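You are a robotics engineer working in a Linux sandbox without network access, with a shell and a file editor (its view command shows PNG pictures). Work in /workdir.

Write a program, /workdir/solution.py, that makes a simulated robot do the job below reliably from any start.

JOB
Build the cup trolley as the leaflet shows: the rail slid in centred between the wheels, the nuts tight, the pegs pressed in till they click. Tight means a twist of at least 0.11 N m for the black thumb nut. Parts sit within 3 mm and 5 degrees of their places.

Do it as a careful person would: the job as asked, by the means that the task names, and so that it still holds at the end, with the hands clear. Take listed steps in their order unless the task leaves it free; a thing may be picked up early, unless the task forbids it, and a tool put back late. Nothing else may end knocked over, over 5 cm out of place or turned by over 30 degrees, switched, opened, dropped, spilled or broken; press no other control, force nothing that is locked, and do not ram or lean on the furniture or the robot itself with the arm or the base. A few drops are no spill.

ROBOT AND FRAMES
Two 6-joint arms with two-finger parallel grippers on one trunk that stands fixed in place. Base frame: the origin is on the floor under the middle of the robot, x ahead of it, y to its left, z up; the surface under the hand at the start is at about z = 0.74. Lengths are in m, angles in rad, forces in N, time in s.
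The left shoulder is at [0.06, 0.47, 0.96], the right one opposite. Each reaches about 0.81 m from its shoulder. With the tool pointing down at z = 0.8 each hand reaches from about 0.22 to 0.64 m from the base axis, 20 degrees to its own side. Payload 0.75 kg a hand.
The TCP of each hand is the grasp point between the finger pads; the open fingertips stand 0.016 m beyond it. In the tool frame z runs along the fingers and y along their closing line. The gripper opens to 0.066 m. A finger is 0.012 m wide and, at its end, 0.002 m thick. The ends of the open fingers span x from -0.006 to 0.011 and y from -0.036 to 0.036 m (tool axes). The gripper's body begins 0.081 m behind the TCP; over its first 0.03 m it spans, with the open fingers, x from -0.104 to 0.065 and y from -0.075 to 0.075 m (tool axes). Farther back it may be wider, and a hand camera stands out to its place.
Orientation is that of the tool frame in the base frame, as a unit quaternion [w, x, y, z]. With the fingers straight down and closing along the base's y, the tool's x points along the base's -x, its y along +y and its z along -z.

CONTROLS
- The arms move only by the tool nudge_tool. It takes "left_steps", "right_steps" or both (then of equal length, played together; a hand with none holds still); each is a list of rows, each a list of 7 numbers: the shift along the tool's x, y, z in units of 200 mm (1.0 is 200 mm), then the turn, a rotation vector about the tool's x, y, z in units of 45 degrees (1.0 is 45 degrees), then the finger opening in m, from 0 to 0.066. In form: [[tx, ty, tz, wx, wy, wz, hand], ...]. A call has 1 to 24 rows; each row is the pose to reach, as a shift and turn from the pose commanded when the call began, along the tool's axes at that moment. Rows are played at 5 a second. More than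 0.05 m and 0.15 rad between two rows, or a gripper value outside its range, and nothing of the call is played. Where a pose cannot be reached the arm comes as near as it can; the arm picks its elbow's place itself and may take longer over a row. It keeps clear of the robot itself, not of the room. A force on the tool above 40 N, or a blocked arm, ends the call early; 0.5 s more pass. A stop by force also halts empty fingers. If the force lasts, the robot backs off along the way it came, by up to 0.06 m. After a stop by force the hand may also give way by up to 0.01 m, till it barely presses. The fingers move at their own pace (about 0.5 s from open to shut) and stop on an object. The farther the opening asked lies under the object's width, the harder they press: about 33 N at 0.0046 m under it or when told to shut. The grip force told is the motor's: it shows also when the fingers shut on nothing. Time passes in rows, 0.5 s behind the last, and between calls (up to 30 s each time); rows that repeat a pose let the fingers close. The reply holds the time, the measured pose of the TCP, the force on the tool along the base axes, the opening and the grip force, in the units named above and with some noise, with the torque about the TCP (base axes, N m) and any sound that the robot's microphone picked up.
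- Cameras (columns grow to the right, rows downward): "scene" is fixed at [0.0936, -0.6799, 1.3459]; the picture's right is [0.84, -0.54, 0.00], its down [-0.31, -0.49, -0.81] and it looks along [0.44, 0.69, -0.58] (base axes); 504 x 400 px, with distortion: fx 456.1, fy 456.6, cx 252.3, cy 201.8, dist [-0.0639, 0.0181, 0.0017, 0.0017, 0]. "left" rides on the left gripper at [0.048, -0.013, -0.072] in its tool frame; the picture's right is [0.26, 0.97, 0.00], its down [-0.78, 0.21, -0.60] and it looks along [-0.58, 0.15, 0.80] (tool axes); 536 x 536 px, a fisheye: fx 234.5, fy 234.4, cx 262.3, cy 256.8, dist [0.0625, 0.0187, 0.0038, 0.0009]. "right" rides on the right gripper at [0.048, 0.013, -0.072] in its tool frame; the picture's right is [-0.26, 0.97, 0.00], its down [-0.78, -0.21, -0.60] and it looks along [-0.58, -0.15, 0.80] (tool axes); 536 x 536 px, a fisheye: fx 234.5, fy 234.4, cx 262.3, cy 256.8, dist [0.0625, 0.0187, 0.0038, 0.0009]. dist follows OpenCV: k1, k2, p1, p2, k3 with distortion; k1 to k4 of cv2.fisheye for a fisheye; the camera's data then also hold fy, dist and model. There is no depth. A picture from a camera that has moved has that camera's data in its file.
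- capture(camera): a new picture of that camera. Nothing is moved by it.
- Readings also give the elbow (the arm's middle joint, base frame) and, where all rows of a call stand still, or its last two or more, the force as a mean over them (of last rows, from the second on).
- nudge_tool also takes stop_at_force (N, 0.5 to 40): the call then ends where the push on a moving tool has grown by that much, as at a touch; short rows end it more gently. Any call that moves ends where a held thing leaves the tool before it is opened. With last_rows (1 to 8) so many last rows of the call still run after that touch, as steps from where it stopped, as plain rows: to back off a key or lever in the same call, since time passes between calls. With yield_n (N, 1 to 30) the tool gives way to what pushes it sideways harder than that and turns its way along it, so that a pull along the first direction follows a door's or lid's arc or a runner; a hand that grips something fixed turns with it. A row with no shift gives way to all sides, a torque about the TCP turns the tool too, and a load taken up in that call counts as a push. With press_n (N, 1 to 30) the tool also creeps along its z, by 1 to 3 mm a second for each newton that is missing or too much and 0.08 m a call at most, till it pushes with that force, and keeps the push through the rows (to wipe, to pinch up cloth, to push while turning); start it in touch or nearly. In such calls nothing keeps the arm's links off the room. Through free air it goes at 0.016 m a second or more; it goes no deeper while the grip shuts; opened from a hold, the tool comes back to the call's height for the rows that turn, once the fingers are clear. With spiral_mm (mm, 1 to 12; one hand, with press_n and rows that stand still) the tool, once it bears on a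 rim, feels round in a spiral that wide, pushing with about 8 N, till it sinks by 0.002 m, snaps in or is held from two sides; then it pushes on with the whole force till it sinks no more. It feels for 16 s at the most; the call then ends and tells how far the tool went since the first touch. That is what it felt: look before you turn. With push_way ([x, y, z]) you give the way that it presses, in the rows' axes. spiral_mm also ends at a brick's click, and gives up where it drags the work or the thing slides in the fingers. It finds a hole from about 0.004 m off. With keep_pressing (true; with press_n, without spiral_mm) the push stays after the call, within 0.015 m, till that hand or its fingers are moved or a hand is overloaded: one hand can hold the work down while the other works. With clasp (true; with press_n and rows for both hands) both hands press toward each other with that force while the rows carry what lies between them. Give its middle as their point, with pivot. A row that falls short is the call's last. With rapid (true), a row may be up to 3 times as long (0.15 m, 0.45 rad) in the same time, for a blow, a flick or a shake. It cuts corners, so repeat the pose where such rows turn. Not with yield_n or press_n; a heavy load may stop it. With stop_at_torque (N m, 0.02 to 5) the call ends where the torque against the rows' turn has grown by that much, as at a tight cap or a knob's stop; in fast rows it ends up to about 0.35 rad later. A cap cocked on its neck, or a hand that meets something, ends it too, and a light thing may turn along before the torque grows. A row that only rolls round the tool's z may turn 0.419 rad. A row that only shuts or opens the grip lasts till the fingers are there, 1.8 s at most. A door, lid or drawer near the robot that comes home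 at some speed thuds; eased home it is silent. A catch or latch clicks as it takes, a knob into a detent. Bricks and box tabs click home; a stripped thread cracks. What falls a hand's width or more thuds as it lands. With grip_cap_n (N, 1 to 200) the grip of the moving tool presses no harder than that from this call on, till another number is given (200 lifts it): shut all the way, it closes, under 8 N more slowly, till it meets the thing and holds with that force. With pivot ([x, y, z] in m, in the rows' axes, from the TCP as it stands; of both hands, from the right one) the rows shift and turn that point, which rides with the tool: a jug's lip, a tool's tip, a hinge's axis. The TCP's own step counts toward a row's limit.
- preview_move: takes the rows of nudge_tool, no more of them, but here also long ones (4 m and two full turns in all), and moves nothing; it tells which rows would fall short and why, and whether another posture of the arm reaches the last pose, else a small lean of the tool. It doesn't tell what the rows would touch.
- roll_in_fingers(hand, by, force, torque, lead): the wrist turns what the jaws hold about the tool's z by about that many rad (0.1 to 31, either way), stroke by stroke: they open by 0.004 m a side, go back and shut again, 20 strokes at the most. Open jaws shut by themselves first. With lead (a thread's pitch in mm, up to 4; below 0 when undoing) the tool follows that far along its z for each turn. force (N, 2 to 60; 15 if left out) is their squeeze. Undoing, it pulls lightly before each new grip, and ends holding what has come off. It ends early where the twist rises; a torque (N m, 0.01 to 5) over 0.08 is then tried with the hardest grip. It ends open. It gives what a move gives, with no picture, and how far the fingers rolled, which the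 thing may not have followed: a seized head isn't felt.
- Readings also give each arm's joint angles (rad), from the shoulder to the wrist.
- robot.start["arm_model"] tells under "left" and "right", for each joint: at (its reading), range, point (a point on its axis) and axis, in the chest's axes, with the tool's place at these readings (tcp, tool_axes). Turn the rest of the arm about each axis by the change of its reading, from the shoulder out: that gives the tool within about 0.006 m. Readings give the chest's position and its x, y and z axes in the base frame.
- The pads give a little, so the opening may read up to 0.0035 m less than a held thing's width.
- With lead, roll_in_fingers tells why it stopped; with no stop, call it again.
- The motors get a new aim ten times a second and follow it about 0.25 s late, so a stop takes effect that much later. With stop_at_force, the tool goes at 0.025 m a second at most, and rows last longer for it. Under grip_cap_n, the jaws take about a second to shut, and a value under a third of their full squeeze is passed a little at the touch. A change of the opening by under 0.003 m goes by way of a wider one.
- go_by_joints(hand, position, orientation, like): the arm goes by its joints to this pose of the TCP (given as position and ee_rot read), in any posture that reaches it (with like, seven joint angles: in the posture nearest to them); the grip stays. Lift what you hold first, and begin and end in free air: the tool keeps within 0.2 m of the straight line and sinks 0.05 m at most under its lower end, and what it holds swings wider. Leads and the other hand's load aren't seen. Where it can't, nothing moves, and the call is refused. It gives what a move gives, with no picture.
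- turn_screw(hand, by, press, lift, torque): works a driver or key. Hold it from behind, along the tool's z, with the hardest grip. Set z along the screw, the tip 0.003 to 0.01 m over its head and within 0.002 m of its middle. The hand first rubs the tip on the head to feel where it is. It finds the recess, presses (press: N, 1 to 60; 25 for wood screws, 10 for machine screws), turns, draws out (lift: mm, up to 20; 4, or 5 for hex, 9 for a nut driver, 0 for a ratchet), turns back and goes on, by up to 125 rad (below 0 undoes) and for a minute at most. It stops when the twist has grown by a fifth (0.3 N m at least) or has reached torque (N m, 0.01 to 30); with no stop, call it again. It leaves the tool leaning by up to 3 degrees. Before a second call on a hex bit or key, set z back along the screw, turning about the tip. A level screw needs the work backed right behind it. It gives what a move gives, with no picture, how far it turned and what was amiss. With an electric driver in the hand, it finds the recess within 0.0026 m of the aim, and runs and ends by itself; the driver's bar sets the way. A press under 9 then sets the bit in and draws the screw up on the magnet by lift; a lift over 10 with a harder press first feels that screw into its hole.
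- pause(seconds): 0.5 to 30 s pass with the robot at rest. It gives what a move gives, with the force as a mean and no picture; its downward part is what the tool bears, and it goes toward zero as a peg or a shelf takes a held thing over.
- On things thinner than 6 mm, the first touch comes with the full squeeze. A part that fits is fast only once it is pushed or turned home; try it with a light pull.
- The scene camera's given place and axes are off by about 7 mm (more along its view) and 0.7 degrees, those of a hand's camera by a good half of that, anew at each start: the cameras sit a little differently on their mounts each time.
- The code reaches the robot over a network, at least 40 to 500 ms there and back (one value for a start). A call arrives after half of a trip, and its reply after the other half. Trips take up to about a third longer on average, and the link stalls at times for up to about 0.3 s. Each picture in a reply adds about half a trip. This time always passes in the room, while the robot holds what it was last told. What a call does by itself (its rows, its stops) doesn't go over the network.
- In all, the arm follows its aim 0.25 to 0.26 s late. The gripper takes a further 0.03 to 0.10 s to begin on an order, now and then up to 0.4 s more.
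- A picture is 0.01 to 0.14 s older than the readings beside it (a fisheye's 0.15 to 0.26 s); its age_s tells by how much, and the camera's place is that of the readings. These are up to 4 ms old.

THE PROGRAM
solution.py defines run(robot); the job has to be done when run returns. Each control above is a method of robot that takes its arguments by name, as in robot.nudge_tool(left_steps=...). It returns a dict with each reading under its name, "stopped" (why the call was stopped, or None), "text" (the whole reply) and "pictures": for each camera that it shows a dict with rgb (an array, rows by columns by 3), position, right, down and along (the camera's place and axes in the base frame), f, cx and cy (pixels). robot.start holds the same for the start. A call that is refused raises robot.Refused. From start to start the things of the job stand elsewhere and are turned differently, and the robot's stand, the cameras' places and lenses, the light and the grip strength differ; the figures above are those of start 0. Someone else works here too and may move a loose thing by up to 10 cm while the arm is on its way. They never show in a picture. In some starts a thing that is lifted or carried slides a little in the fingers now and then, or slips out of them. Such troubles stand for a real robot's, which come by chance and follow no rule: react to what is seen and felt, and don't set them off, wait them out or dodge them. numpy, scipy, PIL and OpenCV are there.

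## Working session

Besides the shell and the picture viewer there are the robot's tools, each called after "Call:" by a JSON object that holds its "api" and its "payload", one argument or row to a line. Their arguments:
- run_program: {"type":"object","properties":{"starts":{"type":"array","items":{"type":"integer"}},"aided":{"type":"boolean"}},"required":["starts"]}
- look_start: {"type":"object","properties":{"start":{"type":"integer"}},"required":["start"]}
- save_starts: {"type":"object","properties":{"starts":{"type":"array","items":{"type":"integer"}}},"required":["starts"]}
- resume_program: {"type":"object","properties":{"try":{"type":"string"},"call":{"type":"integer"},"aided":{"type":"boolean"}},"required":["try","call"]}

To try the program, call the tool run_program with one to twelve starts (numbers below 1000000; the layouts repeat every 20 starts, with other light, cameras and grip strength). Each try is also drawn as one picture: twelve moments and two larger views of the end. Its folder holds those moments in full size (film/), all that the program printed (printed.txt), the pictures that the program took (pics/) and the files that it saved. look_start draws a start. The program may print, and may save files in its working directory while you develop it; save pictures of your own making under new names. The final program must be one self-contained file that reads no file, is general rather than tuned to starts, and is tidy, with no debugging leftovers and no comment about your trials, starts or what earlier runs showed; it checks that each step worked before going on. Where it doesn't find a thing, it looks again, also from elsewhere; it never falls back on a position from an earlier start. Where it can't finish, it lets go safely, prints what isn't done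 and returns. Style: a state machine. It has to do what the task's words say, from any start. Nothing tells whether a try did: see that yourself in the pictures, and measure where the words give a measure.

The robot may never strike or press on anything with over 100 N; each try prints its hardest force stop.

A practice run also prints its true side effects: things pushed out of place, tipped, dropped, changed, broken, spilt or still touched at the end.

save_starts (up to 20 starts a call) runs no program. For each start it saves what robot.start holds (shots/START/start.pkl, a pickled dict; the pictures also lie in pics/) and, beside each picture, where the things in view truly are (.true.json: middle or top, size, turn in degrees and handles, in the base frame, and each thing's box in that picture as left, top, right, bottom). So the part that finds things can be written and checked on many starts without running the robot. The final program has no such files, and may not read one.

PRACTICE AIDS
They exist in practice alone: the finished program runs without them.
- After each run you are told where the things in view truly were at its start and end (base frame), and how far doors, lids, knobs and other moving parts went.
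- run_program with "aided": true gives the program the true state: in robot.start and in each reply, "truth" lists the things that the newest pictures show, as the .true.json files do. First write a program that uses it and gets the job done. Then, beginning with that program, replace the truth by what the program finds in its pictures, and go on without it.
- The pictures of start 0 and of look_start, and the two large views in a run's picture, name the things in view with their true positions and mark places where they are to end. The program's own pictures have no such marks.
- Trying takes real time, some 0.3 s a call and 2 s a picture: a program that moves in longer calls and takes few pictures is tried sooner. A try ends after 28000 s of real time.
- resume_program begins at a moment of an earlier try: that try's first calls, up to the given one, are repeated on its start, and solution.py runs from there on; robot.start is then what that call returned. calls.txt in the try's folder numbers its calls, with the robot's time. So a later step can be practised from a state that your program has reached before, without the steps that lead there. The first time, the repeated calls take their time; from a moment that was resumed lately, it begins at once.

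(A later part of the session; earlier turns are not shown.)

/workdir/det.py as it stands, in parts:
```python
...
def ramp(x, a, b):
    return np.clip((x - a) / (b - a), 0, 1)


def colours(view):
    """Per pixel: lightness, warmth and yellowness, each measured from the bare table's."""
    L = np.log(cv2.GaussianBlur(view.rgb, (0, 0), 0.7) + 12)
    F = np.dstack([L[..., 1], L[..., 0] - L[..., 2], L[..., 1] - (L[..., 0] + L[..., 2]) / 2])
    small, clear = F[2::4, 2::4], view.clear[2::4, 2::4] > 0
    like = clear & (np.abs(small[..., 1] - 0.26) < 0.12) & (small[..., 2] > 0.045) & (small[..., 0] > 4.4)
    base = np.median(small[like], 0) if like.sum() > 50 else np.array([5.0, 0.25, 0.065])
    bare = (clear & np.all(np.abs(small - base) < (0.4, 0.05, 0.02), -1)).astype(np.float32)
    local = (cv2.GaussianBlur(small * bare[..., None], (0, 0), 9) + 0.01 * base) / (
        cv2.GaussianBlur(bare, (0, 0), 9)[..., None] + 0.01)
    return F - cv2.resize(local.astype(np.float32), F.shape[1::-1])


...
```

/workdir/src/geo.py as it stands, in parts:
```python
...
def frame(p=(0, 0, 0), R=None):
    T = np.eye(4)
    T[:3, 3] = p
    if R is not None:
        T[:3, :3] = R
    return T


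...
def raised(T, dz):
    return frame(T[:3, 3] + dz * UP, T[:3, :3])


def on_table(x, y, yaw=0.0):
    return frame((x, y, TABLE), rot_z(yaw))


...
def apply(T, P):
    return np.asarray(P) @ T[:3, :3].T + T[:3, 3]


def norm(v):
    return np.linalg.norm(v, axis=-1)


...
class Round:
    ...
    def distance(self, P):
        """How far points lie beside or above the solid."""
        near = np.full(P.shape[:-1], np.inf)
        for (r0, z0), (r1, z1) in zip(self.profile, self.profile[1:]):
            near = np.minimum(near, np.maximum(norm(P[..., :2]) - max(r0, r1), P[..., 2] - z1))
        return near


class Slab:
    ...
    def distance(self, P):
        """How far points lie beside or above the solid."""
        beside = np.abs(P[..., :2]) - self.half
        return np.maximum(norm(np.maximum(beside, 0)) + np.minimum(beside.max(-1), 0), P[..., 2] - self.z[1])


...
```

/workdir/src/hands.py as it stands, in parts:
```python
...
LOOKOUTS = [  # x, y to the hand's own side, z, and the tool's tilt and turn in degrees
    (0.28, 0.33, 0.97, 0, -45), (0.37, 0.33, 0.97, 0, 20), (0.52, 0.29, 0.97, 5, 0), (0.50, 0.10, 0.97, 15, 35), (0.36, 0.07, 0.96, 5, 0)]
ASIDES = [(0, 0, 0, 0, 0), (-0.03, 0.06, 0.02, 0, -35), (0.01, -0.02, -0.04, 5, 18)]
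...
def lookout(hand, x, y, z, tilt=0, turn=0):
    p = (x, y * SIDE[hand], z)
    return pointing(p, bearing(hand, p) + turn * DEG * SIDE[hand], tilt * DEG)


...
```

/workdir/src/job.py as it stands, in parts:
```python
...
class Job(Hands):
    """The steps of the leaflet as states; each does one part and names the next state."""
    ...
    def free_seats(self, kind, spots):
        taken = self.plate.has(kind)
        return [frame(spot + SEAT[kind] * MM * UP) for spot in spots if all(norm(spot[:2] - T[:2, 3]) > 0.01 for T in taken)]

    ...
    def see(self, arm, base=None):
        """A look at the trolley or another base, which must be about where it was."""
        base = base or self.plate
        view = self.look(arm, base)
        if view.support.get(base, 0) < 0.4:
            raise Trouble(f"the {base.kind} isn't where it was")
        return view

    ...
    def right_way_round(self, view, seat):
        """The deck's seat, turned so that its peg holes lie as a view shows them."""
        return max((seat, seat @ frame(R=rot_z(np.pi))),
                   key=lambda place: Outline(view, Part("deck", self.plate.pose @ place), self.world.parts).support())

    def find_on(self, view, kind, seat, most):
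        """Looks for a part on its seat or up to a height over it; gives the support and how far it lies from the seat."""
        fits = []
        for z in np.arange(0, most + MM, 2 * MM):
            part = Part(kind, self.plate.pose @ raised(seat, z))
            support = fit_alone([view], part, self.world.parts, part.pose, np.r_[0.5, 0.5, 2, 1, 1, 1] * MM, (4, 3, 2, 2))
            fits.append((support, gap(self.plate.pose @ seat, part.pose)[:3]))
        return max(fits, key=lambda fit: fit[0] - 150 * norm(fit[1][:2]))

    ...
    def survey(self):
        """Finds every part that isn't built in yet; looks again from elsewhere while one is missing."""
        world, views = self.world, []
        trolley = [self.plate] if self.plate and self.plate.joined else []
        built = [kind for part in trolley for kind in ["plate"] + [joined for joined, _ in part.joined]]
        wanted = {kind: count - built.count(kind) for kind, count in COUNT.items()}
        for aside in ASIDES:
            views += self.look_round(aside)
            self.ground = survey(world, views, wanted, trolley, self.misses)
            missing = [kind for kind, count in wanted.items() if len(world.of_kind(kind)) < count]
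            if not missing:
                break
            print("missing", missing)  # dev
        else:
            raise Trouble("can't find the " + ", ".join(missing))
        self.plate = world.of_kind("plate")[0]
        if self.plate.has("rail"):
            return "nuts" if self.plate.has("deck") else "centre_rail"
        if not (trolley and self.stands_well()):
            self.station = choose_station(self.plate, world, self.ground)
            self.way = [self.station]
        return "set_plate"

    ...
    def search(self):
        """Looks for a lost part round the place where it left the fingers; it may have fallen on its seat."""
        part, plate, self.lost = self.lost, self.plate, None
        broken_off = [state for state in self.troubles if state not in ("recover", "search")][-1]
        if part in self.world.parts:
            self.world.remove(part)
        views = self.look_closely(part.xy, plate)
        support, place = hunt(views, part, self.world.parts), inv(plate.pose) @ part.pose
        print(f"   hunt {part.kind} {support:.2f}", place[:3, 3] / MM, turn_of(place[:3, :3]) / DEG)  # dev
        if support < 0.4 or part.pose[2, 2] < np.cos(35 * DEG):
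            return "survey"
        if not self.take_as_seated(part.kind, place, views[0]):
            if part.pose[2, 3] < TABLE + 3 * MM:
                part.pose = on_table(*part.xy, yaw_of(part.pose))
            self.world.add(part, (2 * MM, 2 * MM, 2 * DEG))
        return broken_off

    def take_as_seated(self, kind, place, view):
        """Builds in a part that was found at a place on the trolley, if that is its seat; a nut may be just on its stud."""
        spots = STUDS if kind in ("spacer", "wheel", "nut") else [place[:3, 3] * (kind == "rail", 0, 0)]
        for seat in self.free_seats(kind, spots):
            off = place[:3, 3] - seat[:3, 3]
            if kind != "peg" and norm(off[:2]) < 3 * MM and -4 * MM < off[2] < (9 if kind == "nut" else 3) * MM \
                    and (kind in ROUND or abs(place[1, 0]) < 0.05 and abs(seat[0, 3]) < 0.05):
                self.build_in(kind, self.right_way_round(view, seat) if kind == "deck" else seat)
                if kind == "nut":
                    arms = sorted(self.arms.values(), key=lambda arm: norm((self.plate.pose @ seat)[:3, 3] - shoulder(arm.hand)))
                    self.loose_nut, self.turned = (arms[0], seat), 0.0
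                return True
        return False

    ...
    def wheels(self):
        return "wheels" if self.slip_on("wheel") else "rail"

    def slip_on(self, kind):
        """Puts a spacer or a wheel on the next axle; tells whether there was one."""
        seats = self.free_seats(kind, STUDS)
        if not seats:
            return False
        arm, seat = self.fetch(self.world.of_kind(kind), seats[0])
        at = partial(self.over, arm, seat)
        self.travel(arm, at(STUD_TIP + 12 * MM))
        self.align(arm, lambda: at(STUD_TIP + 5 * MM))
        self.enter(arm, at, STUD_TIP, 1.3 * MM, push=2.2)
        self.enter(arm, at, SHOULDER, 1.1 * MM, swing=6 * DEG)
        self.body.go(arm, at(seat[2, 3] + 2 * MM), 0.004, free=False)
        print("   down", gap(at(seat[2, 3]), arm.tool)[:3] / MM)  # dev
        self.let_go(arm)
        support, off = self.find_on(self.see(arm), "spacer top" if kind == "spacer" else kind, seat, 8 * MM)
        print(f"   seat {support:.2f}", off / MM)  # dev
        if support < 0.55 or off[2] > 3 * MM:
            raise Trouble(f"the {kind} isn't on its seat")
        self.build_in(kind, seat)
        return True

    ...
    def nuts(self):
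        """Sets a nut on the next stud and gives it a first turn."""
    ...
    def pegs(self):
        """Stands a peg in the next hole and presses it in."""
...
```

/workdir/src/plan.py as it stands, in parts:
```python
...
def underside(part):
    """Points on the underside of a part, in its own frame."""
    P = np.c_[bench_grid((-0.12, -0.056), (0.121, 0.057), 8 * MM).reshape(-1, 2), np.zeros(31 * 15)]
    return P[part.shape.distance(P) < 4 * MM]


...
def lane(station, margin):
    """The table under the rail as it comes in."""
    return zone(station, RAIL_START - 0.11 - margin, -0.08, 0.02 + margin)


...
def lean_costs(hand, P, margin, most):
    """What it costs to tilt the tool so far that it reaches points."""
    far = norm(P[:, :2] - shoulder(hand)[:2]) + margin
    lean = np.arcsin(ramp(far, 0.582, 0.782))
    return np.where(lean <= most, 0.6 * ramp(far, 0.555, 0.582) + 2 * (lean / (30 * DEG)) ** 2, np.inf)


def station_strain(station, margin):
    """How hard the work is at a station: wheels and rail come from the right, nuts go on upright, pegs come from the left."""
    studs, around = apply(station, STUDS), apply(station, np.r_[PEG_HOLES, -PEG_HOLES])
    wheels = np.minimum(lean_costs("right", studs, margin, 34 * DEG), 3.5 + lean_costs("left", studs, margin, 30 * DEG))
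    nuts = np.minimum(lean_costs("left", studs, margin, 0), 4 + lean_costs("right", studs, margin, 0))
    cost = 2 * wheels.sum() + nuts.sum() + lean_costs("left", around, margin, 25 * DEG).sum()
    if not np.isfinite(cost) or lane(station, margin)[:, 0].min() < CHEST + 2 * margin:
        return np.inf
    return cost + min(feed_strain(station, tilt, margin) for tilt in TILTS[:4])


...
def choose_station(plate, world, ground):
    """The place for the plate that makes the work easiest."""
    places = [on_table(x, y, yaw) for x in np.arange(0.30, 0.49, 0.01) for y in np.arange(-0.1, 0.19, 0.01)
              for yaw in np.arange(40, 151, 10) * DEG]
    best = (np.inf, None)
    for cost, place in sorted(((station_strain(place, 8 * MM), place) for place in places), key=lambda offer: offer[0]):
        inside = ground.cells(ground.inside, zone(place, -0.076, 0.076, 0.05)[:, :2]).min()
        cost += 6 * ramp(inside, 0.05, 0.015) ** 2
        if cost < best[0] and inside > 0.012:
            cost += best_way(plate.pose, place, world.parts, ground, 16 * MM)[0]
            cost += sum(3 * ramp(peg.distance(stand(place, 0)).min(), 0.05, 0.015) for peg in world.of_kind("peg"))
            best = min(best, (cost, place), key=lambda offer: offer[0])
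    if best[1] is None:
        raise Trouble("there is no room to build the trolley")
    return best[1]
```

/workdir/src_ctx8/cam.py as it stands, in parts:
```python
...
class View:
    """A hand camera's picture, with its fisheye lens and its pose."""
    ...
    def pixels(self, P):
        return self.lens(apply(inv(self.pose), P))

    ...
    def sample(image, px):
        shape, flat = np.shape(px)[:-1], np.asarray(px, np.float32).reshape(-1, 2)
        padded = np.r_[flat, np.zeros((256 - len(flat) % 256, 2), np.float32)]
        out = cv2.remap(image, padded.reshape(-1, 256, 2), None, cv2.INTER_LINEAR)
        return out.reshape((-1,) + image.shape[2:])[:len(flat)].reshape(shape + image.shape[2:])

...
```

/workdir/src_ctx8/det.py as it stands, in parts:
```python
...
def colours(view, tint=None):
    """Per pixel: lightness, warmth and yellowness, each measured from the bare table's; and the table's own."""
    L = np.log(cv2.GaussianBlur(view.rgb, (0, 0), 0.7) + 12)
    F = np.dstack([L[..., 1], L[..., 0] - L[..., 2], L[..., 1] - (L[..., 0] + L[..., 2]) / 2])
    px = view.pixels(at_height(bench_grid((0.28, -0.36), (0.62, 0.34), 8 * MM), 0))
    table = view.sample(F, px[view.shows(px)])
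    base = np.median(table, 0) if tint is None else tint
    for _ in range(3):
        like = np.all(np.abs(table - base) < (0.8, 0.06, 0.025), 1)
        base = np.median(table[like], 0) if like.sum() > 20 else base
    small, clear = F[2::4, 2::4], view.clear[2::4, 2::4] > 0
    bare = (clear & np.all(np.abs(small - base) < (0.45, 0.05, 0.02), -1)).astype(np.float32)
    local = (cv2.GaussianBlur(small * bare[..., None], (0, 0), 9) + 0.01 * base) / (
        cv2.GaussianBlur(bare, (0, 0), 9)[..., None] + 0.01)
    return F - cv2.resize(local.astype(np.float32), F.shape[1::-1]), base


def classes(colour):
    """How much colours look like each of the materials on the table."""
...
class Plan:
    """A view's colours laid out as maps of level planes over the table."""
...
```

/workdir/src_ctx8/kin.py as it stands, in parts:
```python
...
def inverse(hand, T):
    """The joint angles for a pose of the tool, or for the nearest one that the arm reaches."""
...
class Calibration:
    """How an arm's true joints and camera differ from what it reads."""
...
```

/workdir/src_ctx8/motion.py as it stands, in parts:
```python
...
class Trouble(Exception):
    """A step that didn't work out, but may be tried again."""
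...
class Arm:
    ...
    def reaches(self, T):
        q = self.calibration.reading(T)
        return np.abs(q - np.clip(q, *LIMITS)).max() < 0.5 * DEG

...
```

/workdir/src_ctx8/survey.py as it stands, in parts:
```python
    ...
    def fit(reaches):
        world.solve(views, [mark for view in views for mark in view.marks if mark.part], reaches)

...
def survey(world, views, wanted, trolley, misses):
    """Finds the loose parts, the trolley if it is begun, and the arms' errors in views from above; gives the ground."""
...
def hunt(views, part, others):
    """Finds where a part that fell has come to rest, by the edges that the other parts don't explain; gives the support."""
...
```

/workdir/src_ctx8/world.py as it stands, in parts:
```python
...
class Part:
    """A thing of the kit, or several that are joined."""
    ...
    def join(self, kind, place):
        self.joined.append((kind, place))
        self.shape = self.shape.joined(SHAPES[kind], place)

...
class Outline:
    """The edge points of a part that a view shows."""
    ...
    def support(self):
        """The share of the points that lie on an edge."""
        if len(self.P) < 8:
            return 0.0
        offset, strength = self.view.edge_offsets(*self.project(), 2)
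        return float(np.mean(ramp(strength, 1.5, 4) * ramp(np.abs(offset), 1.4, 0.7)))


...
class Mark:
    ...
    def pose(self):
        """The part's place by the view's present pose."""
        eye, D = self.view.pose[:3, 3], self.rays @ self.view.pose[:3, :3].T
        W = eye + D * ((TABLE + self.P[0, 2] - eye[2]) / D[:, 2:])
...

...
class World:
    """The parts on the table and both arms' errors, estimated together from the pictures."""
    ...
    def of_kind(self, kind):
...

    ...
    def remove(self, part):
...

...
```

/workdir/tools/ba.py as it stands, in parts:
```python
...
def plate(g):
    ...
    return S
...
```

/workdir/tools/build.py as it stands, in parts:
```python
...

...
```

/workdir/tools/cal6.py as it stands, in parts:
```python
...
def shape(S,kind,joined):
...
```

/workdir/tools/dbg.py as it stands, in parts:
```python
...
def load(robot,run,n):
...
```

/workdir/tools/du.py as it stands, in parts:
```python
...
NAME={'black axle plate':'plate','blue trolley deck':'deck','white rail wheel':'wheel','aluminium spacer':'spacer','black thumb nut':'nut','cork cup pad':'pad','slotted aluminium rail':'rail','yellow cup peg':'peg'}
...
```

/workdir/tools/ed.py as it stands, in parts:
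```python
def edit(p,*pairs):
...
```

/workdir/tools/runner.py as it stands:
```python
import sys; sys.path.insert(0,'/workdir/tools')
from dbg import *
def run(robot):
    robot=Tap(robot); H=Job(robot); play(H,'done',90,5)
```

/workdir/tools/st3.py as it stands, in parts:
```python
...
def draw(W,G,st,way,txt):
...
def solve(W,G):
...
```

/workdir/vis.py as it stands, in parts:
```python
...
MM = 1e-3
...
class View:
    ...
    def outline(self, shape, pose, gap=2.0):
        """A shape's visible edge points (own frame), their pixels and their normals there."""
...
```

View /workdir/v/a.png

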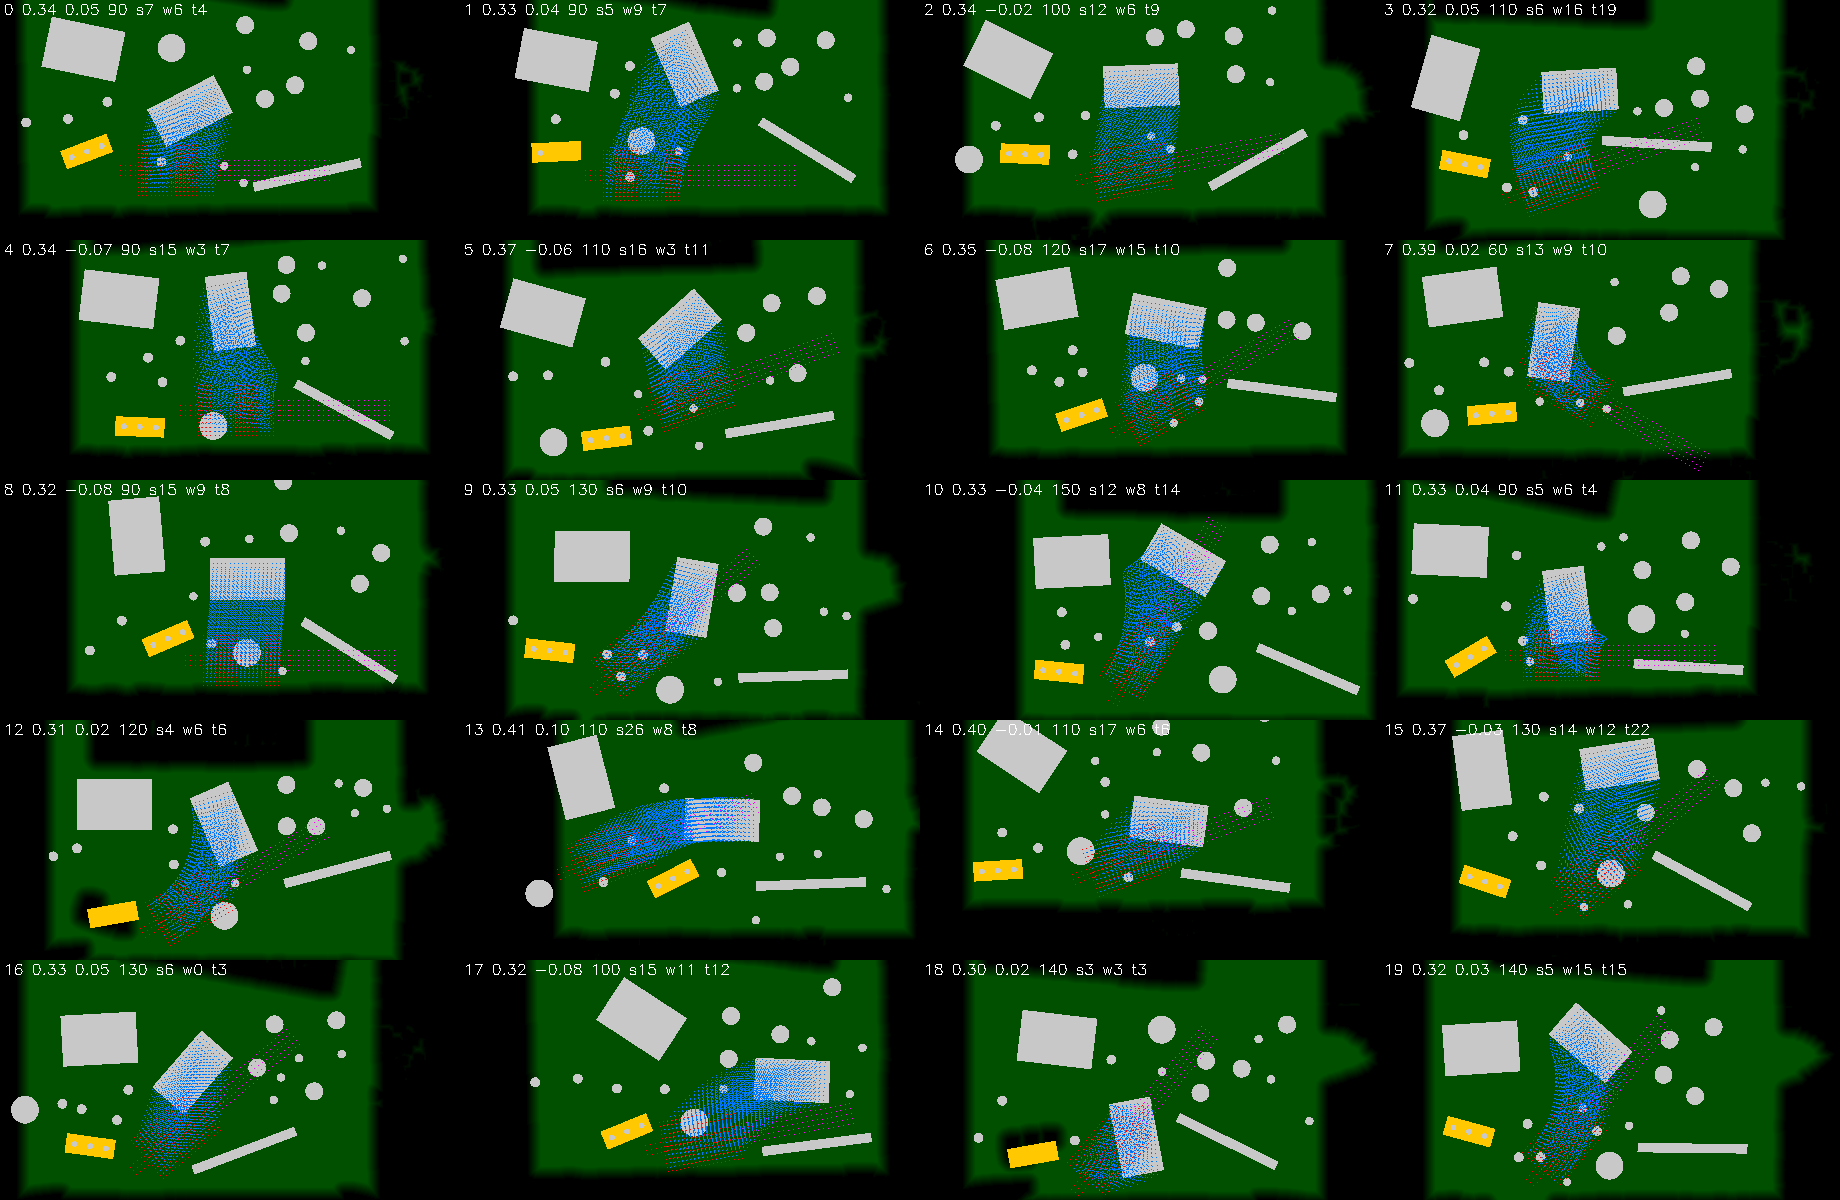

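```bash
cd /workdir; export PYTHONPATH=$PYTHONPATH:/workdir/tools; export OMP_NUM_THREADS=1
python3 - <<'E'
from ed import edit
edit('src/plan.py',
("        if cost < best[0] and inside > 0.012:\n","        if cost < best[0] and inside > 0.012 and ground.distance(lane(place, 0.015)).min() > 0:\n"))
E
cat > tools/st4.py <<'E'
from st3 import *
rng=np.random.default_rng(int(sys.argv[1])); ims=[]
for i in range(12):
    s=rng.choice([10,13,13,10,1,4,6,8,15,17]); W,G=pickle.load(open(f'/workdir/maps/{s}.pkl','rb')); h=W.of_kind('holder')[0]
    for p in W.of_kind('peg'): W.remove(p)
    while True:
        h.pose=on_table(rng.uniform(0.29,0.39),G.tape[0]-rng.uniform(0.15,0.26),rng.uniform(70,122)*DEG); P=apply(h.pose,underside(h))
        if all(p.distance(P).min()>0.02 for p in W.parts if p.kind in ('plate','rail','deck')): break
    for p in W.parts[:]:
        if p is not h and p.distance(P).min()<0.02: W.remove(p)
    for x in PEG_ROW: W.add(Part('peg',h.pose@frame((x,0,0))))
    st,way,txt=solve(W,G); print(s,h.xy*1e3,txt,flush=True); ims.append(draw(W,G,st,way,f'{s} {txt}'))
cv2.imwrite(f'/workdir/v/b{sys.argv[1]}.png',np.vstack([np.hstack(ims[i:i+4]) for i in range(0,12,4)]))
E
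python3 tools/st4.py 1 > /tmp/a.txt & python3 tools/st4.py 2; wait; cat /tmp/a.txt
```

```text
15 [319.8  22.4] 0.42 -0.01 90 s20 w12 t11
13 [350.  -14.1] 0.44 0.12 80 s25 w31 t8
15 [317.5  39.7] 0.42 -0.01 90 s20 w12 t11
10 [305.   16.4] 0.41 -0.02 100 s18 w16 t11
17 [353.3  11.6] 0.45 0.13 80 s28 w40 t12
1 [329.2  97.4] 0.38 -0.05 140 s17 w6 t9
4 [379.1  28.7] NO ROOM
4 [382.4  62.2] 0.35 -0.07 140 s16 w3 t8
8 [300.5  97.8] 0.39 0.01 60 s13 w9 t8
13 [358.  -27.4] 0.42 0.11 100 s25 w6 t7
1 [341.7  52.7] 0.46 0.13 70 s28 w34 t9
1 [333.8  19.9] 0.43 -0.00 90 s22 w8 t9
1 [385.  102.1] 0.37 -0.05 140 s15 w3 t7
4 [321.2  67.4] 0.42 0.01 80 s20 w9 t9
13 [345.  63.] 0.35 -0.07 150 s20 w3 t8
1 [343.8  81.7] 0.37 -0.07 120 s17 w3 t8
13 [335.3  51.3] 0.43 -0.00 90 s22 w3 t8
10 [310.3  35.1] 0.30 -0.09 150 s19 w9 t11
10 [338.5 -43.9] 0.38 0.08 120 s18 w34 t12
13 [362.5   6.5] NO ROOM
8 [387.   63.2] 0.32 -0.08 90 s15 w9 t8
13 [352.3 -19.4] 0.42 0.11 100 s25 w6 t8
8 [294.   61.9] 0.39 0.01 60 s13 w9 t8
17 [296.2  47.5] 0.40 -0.01 80 s17 w15 t18
```

```bash
cd /workdir; export PYTHONPATH=$PYTHONPATH:/workdir/tools; export OMP_NUM_THREADS=1
python3 - <<'E'
from ed import edit
edit('src/plan.py',
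("""    cost = 2 * wheels.sum() + nuts.sum() + lean_costs("left", around, margin, 25 * DEG).sum()
""","""    pegs = np.minimum(lean_costs("left", around, margin, 25 * DEG), 3 + lean_costs("right", around, margin, 25 * DEG))
    cost = 2 * wheels.sum() + nuts.sum() + pegs.sum()
"""),
("np.arange(-0.1, 0.19, 0.01)","np.arange(-0.17, 0.19, 0.01)"))
E
python3 tools/st4.py 1 > /tmp/a.txt & python3 tools/st4.py 2; wait; cat /tmp/a.txt
cat > tools/hunt2.py <<'E'
import sys; sys.path.insert(0,'/workdir/tools')
from dbg import *
import glob
def mk(t):
    rgb,pose,clear,focal,centre,dist=t
    v=View(dict(rgb=rgb,f=focal[0],fy=focal[1],cx=centre[0],cy=centre[1],dist=dist,position=pose[:3,3],right=pose[:3,0],down=pose[:3,1],along=pose[:3,2])); v.clear=clear; return v
def case(f):
    V,kind,pose,O,truth=pickle.load(open(f,'rb')); others=[]
    for k,p,j in O:
        q=Part(k,p); [q.join(*x) for x in j]; others.append(q)
    return [mk(t) for t in V],Part(kind,pose),others,truth
if __name__=='__main__':
  for f in sorted(glob.glob('/workdir/runs/030*/hunt*.pkl'))[int(sys.argv[1])::2]:
    views,part,others,truth=case(f); t=time.time(); s=hunt(views,part,others)
    T=[np.array(t['centre']) for t in truth if NAME.get(t['name'])==part.kind]
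    d=min([(norm(c[:2]-part.xy)*1e3,(c[2]-TABLE)*1e3) for c in T],default=(0,0))
    print(f[-24:],part.kind,f'{s:.2f} z {(part.pose[2,3]-TABLE)*1e3:.0f} off {d[0]:.0f} truez {d[1]:.0f} t {time.time()-t:.0f}',flush=True)
E
python3 tools/hunt2.py 0 > /tmp/a.txt & python3 tools/hunt2.py 1 > /tmp/b.txt; wait; sort /tmp/a.txt /tmp/b.txt
```

```text
15 [319.8  22.4] 0.42 -0.01 90 s20 w12 t15
13 [350.  -14.1] 0.46 -0.13 110 s37 w0 t13
15 [317.5  39.7] 0.42 -0.01 90 s20 w12 t16
10 [305.   16.4] 0.41 -0.02 100 s18 w16 t19
17 [353.3  11.6] 0.36 -0.13 150 s31 w3 t17
1 [329.2  97.4] 0.38 -0.05 140 s17 w6 t9
4 [379.1  28.7] 0.47 -0.17 90 s36 w6 t19
4 [382.4  62.2] 0.35 -0.07 140 s16 w3 t10
8 [300.5  97.8] 0.39 0.01 60 s13 w9 t9
13 [358.  -27.4] 0.42 0.11 100 s25 w6 t13
1 [341.7  52.7] 0.35 -0.09 150 s23 w3 t13
1 [333.8  19.9] 0.39 -0.12 60 s31 w0 t12
1 [385.  102.1] 0.37 -0.05 140 s15 w3 t8
4 [321.2  67.4] 0.39 -0.08 140 s28 w0 t10
13 [345.  63.] 0.37 -0.08 150 s24 w3 t9
1 [343.8  81.7] 0.37 -0.07 120 s17 w3 t9
13 [335.3  51.3] 0.43 0.00 90 s22 w3 t9
10 [310.3  35.1] 0.31 -0.10 150 s22 w9 t16
10 [338.5 -43.9] 0.48 -0.16 100 s37 w0 t17
13 [362.5   6.5] 0.46 -0.13 110 s37 w0 t13
8 [387.   63.2] 0.32 -0.08 90 s15 w9 t10
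13 [352.3 -19.4] 0.42 0.11 100 s25 w6 t13
8 [294.   61.9] 0.39 0.01 60 s13 w9 t10
17 [296.2  47.5] 0.40 -0.01 80 s17 w15 t24
/030_start57/hunt128.pkl deck 0.62 z 13 off 1 truez 25 t 38
/030_start57/hunt166.pkl nut 0.86 z 51 off 0 truez 57 t 4
/030_start57/hunt201.pkl nut 0.62 z 5 off 58 truez 7 t 4
/030_start57/hunt219.pkl nut 0.60 z 8 off 69 truez 7 t 4
/030_start57/hunt236.pkl nut 0.60 z 5 off 38 truez 7 t 4
/030_start57/hunt255.pkl nut 0.53 z 21 off 66 truez 7 t 3
/030_start57/hunt269.pkl nut 0.57 z 5 off 39 truez 7 t 3
/030_start58/hunt101.pkl spacer 0.66 z 14 off 2 truez 16 t 3
/030_start58/hunt138.pkl spacer 0.52 z 14 off 5 truez 16 t 3
/030_start58/hunt157.pkl spacer 0.61 z 1 off 6 truez 4 t 3
/030_start58/hunt197.pkl spacer 0.52 z 13 off 3 truez 16 t 3
/030_start58/hunt217.pkl wheel 0.61 z 21 off 3 truez 29 t 5
/030_start58/hunt240.pkl wheel 0.58 z 21 off 4 truez 29 t 5
/030_start58/hunt262.pkl wheel 0.64 z 22 off 4 truez 29 t 5
/030_start58/hunt282.pkl wheel 0.54 z 21 off 4 truez 29 t 5
/030_start58/hunt301.pkl rail 0.75 z -2 off 6 truez 10 t 14
/030_start60/hunt101.pkl spacer 0.50 z 13 off 5 truez 16 t 3
/030_start60/hunt121.pkl spacer 0.53 z 13 off 5 truez 16 t 3
/030_start60/hunt166.pkl spacer 0.54 z 13 off 6 truez 16 t 3
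/030_start60/hunt184.pkl wheel 0.91 z 12 off 5 truez 20 t 5
/030_start60/hunt221.pkl wheel 0.60 z 21 off 4 truez 29 t 5
/030_start60/hunt239.pkl wheel 0.88 z 0 off 7 truez 8 t 4
/030_start60/hunt275.pkl wheel 0.58 z 21 off 5 truez 29 t 5
/030_start60/hunt294.pkl rail 0.87 z -1 off 12 truez 10 t 4
/030_start62/hunt144.pkl spacer 0.75 z 12 off 3 truez 16 t 4
/030_start62/hunt180.pkl spacer 0.92 z -0 off 5 truez 4 t 3
s/030_start54/hunt78.pkl spacer 0.37 z 0 off 101 truez 4 t 3
s/030_start59/hunt84.pkl deck 0.22 z 38 off 8 truez 38 t 35
s/030_start60/hunt76.pkl spacer 0.49 z 13 off 4 truez 16 t 3
s/030_start62/hunt72.pkl spacer 0.28 z -4 off 170 truez -592 t 3
```

```bash
cd /workdir; diff -rq src src_ctx8; diff src/job.py src_ctx8/job.py | head -80; sed -n '/^def hunt/,$p' src/survey.py; grep -n "colours(" src/*.py
```

```text
Files src/geo.py and src_ctx8/geo.py differ
Files src/hands.py and src_ctx8/hands.py differ
Files src/job.py and src_ctx8/job.py differ
Files src/plan.py and src_ctx8/plan.py differ
17,18c17
<         self.state, self.steps = "survey", 0
<         self.plate, self.station, self.way = None, None, None
---
>         self.plate, self.station, self.state, self.steps = None, None, "survey", 0
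37c36
<         return np.vstack([stand(self.station, 0.02), lane(self.station, 0.01), track(self.way, 0.01)])
---
>         return np.vstack([stand(self.station, 0.02), lane(self.station, 0.01), track(self.plate.pose, self.station, 0.01)])
119c118
<             and not in_the_way([plate.pose], plate.pose, self.world.parts, 4 * MM)
---
>             and not in_the_way(plate, plate.pose, self.world.parts, 4 * MM)
157d155
<             self.way = [self.station]
241c239
<             self.station, self.way = plate.pose, [plate.pose]
---
>             self.station = plate.pose
243,247c241
<         way = best_way(plate.pose, self.station, self.world.parts, self.ground, 13 * MM)[1]
<         if way is None:
<             raise Trouble("the peg holder is in the way")
<         self.way, offers = way, []
<         if in_the_way(way, self.station, self.world.parts, 13 * MM):
---
>         if in_the_way(plate, self.station, self.world.parts, 14 * MM):
249,256c243,245
<         for k in range(3):
<             stage = way[:len(way) - k * len(way) // 3]
<             move = best_move(plate, stage[-1], self.things())
<             if move.hand and all(self.arms[move.hand].reaches(T @ move.grasp) for T in stage):
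<                 offers.append((move.cost + (-3 if move.grip == "axle" else 6) * k, move, stage))
<         if not offers:
<             raise Trouble("no way to move the plate")
<         self.slide(plate, *min(offers, key=lambda offer: offer[0])[1:])
---
>         way = slide_way(plate.pose, self.station)
>         moves = [best_move(plate, place, self.things()) for place in (way[-1], way[2 * len(way) // 3], way[len(way) // 3])]
>         self.slide(plate, moves[np.argmin([move.cost + (-3 if move.grip == "axle" else 6) * k for k, move in enumerate(moves)])])
261c250,254
<         blocking = in_the_way(self.way, self.station, self.world.parts, 13 * MM)
---
>         blocking = in_the_way(self.plate, self.station, self.world.parts, 14 * MM)
>         if not blocking:
>             return "set_plate"
>         if any(part.kind == "holder" for part in blocking):
>             raise Trouble("the peg holder is in the way")
def hunt(views, part, others):
    """Finds where a part that fell has come to rest, by the edges that the other parts don't explain; gives the support."""
    for view in views:
        view.strike_out(np.vstack([view.pixels(apply(other.pose, Outline(view, other, others, 1).P)) for other in others]))
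    far, turn = (0.096, 0) if part.kind in ROUND else (0.024, 10 * DEG)
    leans = [(0, 0)] if part.kind in ROUND else [(0, 0), (0, 0.1), (0, -0.1)] + [(0.2, 0), (-0.2, 0)] * (part.kind == "deck")
    offers, fits, R = [], [], rot_z(yaw_of(part.pose))
    for xy in bench_grid(part.xy - far, part.xy + far + MM, 0.024).reshape(-1, 2):
        near = min(other.distance(at_height(xy, 0)) for other in others) < part.radius
        for height in np.arange(0, 0.051, 0.0125)[:5 if near else 1]:
            for lean in leans[:None if height else 1]:
                part.pose = frame(at_height(xy, height), R @ spin((*lean, 0)))
                offers += [outline.search(12 * MM, turn) for outline in (Outline(view, part) for view in views[:2])
                           if len(outline.P) > 15]
    for _, pose in sorted(offers, key=lambda offer: -offer[0])[:25]:
        part.pose = pose
        fit_alone(views, part, others, pose, np.repeat((6 * MM, 10 * DEG), 3), (9, 7, 5, 4, 3, 3, 2, 2))
        fits.append((np.mean([Outline(view, part).support() for view in views]) * part.pose[2, 2], part.pose))
    support, part.pose = max(fits, key=lambda fit: fit[0], default=(0, part.pose))
    return support
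src/det.py:21:def colours(view, tint=None):
src/hands.py:79:            view.colours, plan = colours(view)[0], Plan(view)
```

```bash
cd /workdir; export PYTHONPATH=$PYTHONPATH:/workdir/tools; export OMP_NUM_THREADS=1
python3 - <<'E'
from ed import edit
edit('src/det.py',
("""def colours(view, tint=None):
    \"\"\"Per pixel: lightness, warmth and yellowness, each measured from the bare table's; and the table's own.\"\"\"""",
"""def colours(view):
    \"\"\"Per pixel: lightness, warmth and yellowness, each measured from the bare table's.\"\"\""""),
("np.median(table, 0) if tint is None else tint","np.median(table, 0)"),
("F.shape[1::-1]), base\n","F.shape[1::-1])\n"))
edit('src/hands.py',("colours(view)[0], Plan(view)","colours(view), Plan(view)"))
edit('src/survey.py',
("""def hunt(views, part, others):
    \"\"\"Finds where a part that fell has come to rest, by the edges that the other parts don't explain; gives the support.\"\"\"
    for view in views:
""","""def likeness(view, part):
    \"\"\"Whether a view shows a part's own colour within its outline, from 0 to 1.\"\"\"
    P = Outline(view, part).P
    if len(P) < 8:
        return 0.0
    middle = (0, 0, P[:, 2].mean())
    look = classes(view.sample(view.colours, view.pixels(apply(part.pose, middle + 0.82 * (P - middle)))))
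    own = {"nut": "dark", "pad": "wood", "deck": "blue", "peg": "yellow"}.get(part.kind)
    print("L", round(float(np.mean(look[own] if own else look["grey"] * (1 - 0.8 * look["dark"]))),2), end=" ") if DBG else 0  # dev
    return ramp(np.mean(look[own] if own else look["grey"] * (1 - 0.8 * look["dark"])), 0.1, 0.4)


DBG = 0  # dev
def hunt(views, part, others):
    \"\"\"Finds where a part that fell has come to rest, by edges that the other parts don't explain; gives the support.\"\"\"
    for view in views:
        view.colours = colours(view)
"""),
(("""                offers += [outline.search(12 * MM, turn)""","""    for _, pose in sorted(offers"""),
"""                for outline in [Outline(view, part) for view in views[:2]]:
                    if len(outline.P) > 15:
                        score, pose = outline.search(12 * MM, turn)
                        offers.append((score * (0.5 + likeness(outline.view, Part(part.kind, pose))), pose))
"""),
("np.mean([Outline(view, part).support() for view in views]) * part.pose[2, 2]","np.mean([Outline(view, part).support() * likeness(view, part) for view in views]) * part.pose[2, 2]"))
E
sed -i 's/^    print(f\[-24:\]/    import survey as S; S.DBG=1; [likeness(v,part) for v in views]; S.DBG=0\n    print(f[-24:]/' tools/hunt2.py
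python3 tools/hunt2.py 0 > /tmp/a.txt & python3 tools/hunt2.py 1 > /tmp/b.txt; wait; cat /tmp/a.txt /tmp/b.txt | sort -t/ -k2
```

```text
L 0.88 L 0.78 L 0.69 s/030_start54/hunt78.pkl spacer 0.45 z 17 off 1 truez 16 t 3
L 1.0 L 1.0 L 1.0 /030_start57/hunt128.pkl deck 0.62 z 13 off 1 truez 25 t 38
L 0.99 L 0.93 L 0.82 /030_start57/hunt166.pkl nut 0.86 z 51 off 0 truez 57 t 4
L 0.52 L 0.6 L 0.59 /030_start57/hunt201.pkl nut 0.32 z -0 off 6 truez 7 t 4
L 0.64 L 0.6 /030_start57/hunt219.pkl nut 0.43 z 14 off 2 truez 21 t 4
L 0.64 L 0.7 /030_start57/hunt236.pkl nut 0.42 z 15 off 1 truez 21 t 4
L 0.54 L 0.62 /030_start57/hunt255.pkl nut 0.48 z 16 off 0 truez 21 t 4
L 0.5 L 0.59 /030_start57/hunt269.pkl nut 0.43 z 15 off 1 truez 21 t 4
L 0.81 L 0.88 L 0.86 /030_start58/hunt101.pkl spacer 0.66 z 14 off 2 truez 16 t 4
L 0.86 L 0.86 L 0.6 /030_start58/hunt138.pkl spacer 0.52 z 14 off 5 truez 16 t 4
L 0.88 L 0.75 L 0.74 /030_start58/hunt157.pkl spacer 0.61 z 1 off 6 truez 4 t 3
L 0.97 L 0.72 L 0.62 /030_start58/hunt197.pkl spacer 0.52 z 13 off 3 truez 16 t 4
L 0.97 L 0.93 L 0.94 /030_start58/hunt217.pkl wheel 0.61 z 21 off 3 truez 29 t 5
L 0.95 L 0.85 L 0.8 /030_start58/hunt240.pkl wheel 0.58 z 21 off 4 truez 29 t 6
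L 0.99 L 0.97 L 0.91 /030_start58/hunt262.pkl wheel 0.64 z 22 off 4 truez 29 t 6
L 0.98 L 0.93 L 0.9 /030_start58/hunt282.pkl wheel 0.54 z 21 off 4 truez 29 t 6
L 1.0 L 0.94 L 0.72 /030_start58/hunt301.pkl rail 0.75 z -2 off 6 truez 10 t 14
L 0.45 L 0.69 L 0.41 s/030_start59/hunt84.pkl deck 0.22 z 38 off 8 truez 38 t 39
L 0.75 L 0.69 L 0.51 /030_start60/hunt101.pkl spacer 0.50 z 13 off 5 truez 16 t 4
L 0.93 L 0.83 L 0.64 /030_start60/hunt121.pkl spacer 0.53 z 13 off 5 truez 16 t 3
L 0.91 L 0.68 L 0.58 /030_start60/hunt166.pkl spacer 0.54 z 13 off 6 truez 16 t 4
L 0.87 L 0.86 L 0.87 /030_start60/hunt184.pkl wheel 0.91 z 12 off 5 truez 20 t 6
L 0.95 L 0.84 L 0.8 /030_start60/hunt221.pkl wheel 0.60 z 21 off 4 truez 29 t 6
L 0.88 L 0.86 L 0.89 /030_start60/hunt239.pkl wheel 0.88 z 0 off 7 truez 8 t 5
L 0.89 L 0.9 L 0.81 /030_start60/hunt275.pkl wheel 0.58 z 21 off 5 truez 29 t 6
L 1.0 L 0.63 L 0.63 /030_start60/hunt294.pkl rail 0.87 z -1 off 12 truez 10 t 4
L 0.81 L 0.79 L 0.63 s/030_start60/hunt76.pkl spacer 0.50 z 13 off 5 truez 16 t 4
L 0.73 L 0.73 L 0.7 /030_start62/hunt144.pkl spacer 0.75 z 12 off 3 truez 16 t 4
L 0.84 L 0.81 L 0.83 /030_start62/hunt180.pkl spacer 0.92 z -0 off 5 truez 4 t 3
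L 0.32 L 0.54 s/030_start62/hunt72.pkl spacer 0.19 z -4 off 148 truez -592 t 4
```

```bash
cd /workdir; export PYTHONPATH=$PYTHONPATH:/workdir/tools
python3 - <<'E'
from ed import edit
edit('src/survey.py',
(("""    print("L", round""","""    return ramp(np.mean(look[own]"""),""),
("DBG = 0  # dev\n",""))
edit('src/job.py',
("""        else:
            raise Trouble("can't find the " + ", ".join(missing))
""","""        else:
            self.lost = Part(missing[0], self.plate.pose) if trolley else None
            raise Trouble("can't find the " + ", ".join(missing))
"""),
("if support < 0.4 or part.pose[2, 2]","if support < 0.36 or part.pose[2, 2]"),
("self.take_as_seated(part.kind, place, views[0])","self.take_as_seated(part.kind, place, views)"),
("def take_as_seated(self, kind, place, view):","def take_as_seated(self, kind, place, views):"),
("""            off = place[:3, 3] - seat[:3, 3]
""","""            off = place[:3, 3] - seat[:3, 3]
            if kind == "spacer" and norm(off[:2]) < 3 * MM and off[2] < 8 * MM:
                off = max((self.find_on(view, kind, seat, 8 * MM) for view in views), key=lambda fit: fit[0])[1]
"""),
("self.right_way_round(view, seat) if kind == \"deck\" else seat","self.right_way_round(views[0], seat) if kind == \"deck\" else seat"),
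("""            part = Part(kind, self.plate.pose @ raised(seat, z))
""","""            part = Part("spacer top" if kind == "spacer" else kind, self.plate.pose @ raised(seat, z))
"""),
("""self.find_on(self.see(arm), "spacer top" if kind == "spacer" else kind, seat, 8 * MM)""","""self.find_on(self.see(arm), kind, seat, 8 * MM)"""))
E
sed -i 's/^    import survey as S.*$//' tools/hunt2.py
python3 - <<'E'
import sys; sys.path.insert(0,'/workdir/tools')
from hunt2 import *
for f in ['030_start54/hunt78','030_start60/hunt76','030_start58/hunt197']:
    views,part,others,truth=case(f'/workdir/runs/{f}.pkl'); s=hunt(views,part,others)
    H=Job.__new__(Job); H.plate=[o for o in others if o.kind=='plate'][0]; H.world=World(); H.world.parts=others; H.troubles=[]
    place=inv(H.plate.pose)@part.pose
    seat=min(H.free_seats('spacer',STUDS),key=lambda s:norm(s[:3,3]-place[:3,3]))
    print(f,place[:3,3]/MM,[(round(a,2),b/MM) for a,b in (H.find_on(v,'spacer',seat,8*MM) for v in views)],H.take_as_seated('spacer',place,views))
E
cp tools/runner.py solution.py; python3 tools/build.py /tmp/built.py; cat tools/memlog.sh; pgrep -f memlog
```

```text
030_start54/hunt78 [56.  25.8 16.6] [(np.float64(0.61), array([-0.1,  0.1,  2.1])), (np.float64(0.53), array([-0.1, -0. ,  7.7])), (np.float64(0.53), array([0. , 0. , 4.2]))] True
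030_start60/hunt76 [55.3 25.7 13.1] [(np.float64(0.52), array([-0.1,  0.4,  2.4])), (np.float64(0.59), array([ 0.2,  0.2, -1.2])), (np.float64(0.56), array([ 0.1, -0. ,  4.2]))] True
030_start58/hunt197 [-55.9 -26.2  12.8] [(np.float64(0.65), array([-0.1, -0.2, -0.1])), (np.float64(0.59), array([ 0.1, -0.1,  6. ])), (np.float64(0.45), array([-0. ,  0.1,  2.8]))] True
/tmp/built.py 2281 lines, longest 138
#!/bin/bash
2003
```

```bash
cd /workdir; export PYTHONPATH=$PYTHONPATH:/workdir/tools
python3 - <<'E'
from ed import edit
edit('src/job.py',
(("""            if kind == "spacer" and norm(off[:2]) < 3""","""            if kind != "peg" and norm"""),""),
("(9 if kind == \"nut\" else 3) * MM","(9 if spots is STUDS else 3) * MM"),
("self.take_as_seated(part.kind, place, views)","self.take_as_seated(part.kind, place, views[0])"),
("def take_as_seated(self, kind, place, views):","def take_as_seated(self, kind, place, view):"),
("self.right_way_round(views[0], seat) if kind == \"deck\" else seat","self.right_way_round(view, seat) if kind == \"deck\" else seat"))
E
python3 -c "
import sys; sys.path.insert(0,'tools')
from dbg import *
for a in ASIDES:
  for L in LOOKOUTS:
    T=lookout('left',*np.add(L,a)); print(inverse('left',T)/DEG, Arm.reaches(type('A',(),dict(calibration=Calibration('left'))),T))
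"
```

```text
[-32.5 -15.7 124.2   0.   71.5  45. ] True
[-24.3  -1.  108.7   0.   72.3 -20. ] True
[-21.4  24.6  72.8   0.   77.5  -0. ] True
[-43.2  38.5  50.5   9.4  79.3 -39. ] True
[-53.1  26.2  72.2   0.   76.6  -0. ] True
[-22.8 -27.8 130.    0.   77.8  80. ] True
[-15.9 -11.  115.7   0.   75.3  15. ] True
[-14.3  15.1  83.5  -3.   77.3  36.9] True
[-37.1  21.3  75.4   0.   68.3  -0. ] True
[-50.2  13.1  88.4  -3.1  74.5  37.1] True
[-33.1 -11.6 128.8  -2.8  58.5  30.1] True
[-28.3   2.6 112.7   3.7  60.9 -41.5] True
[-24.3  26.6  77.9   3.6  66.1 -20.5] True
[-46.5  46.   45.5  17.3  78.3 -60.6] True
[-54.8  29.3  75.3   3.6  66.  -20.4] True
```

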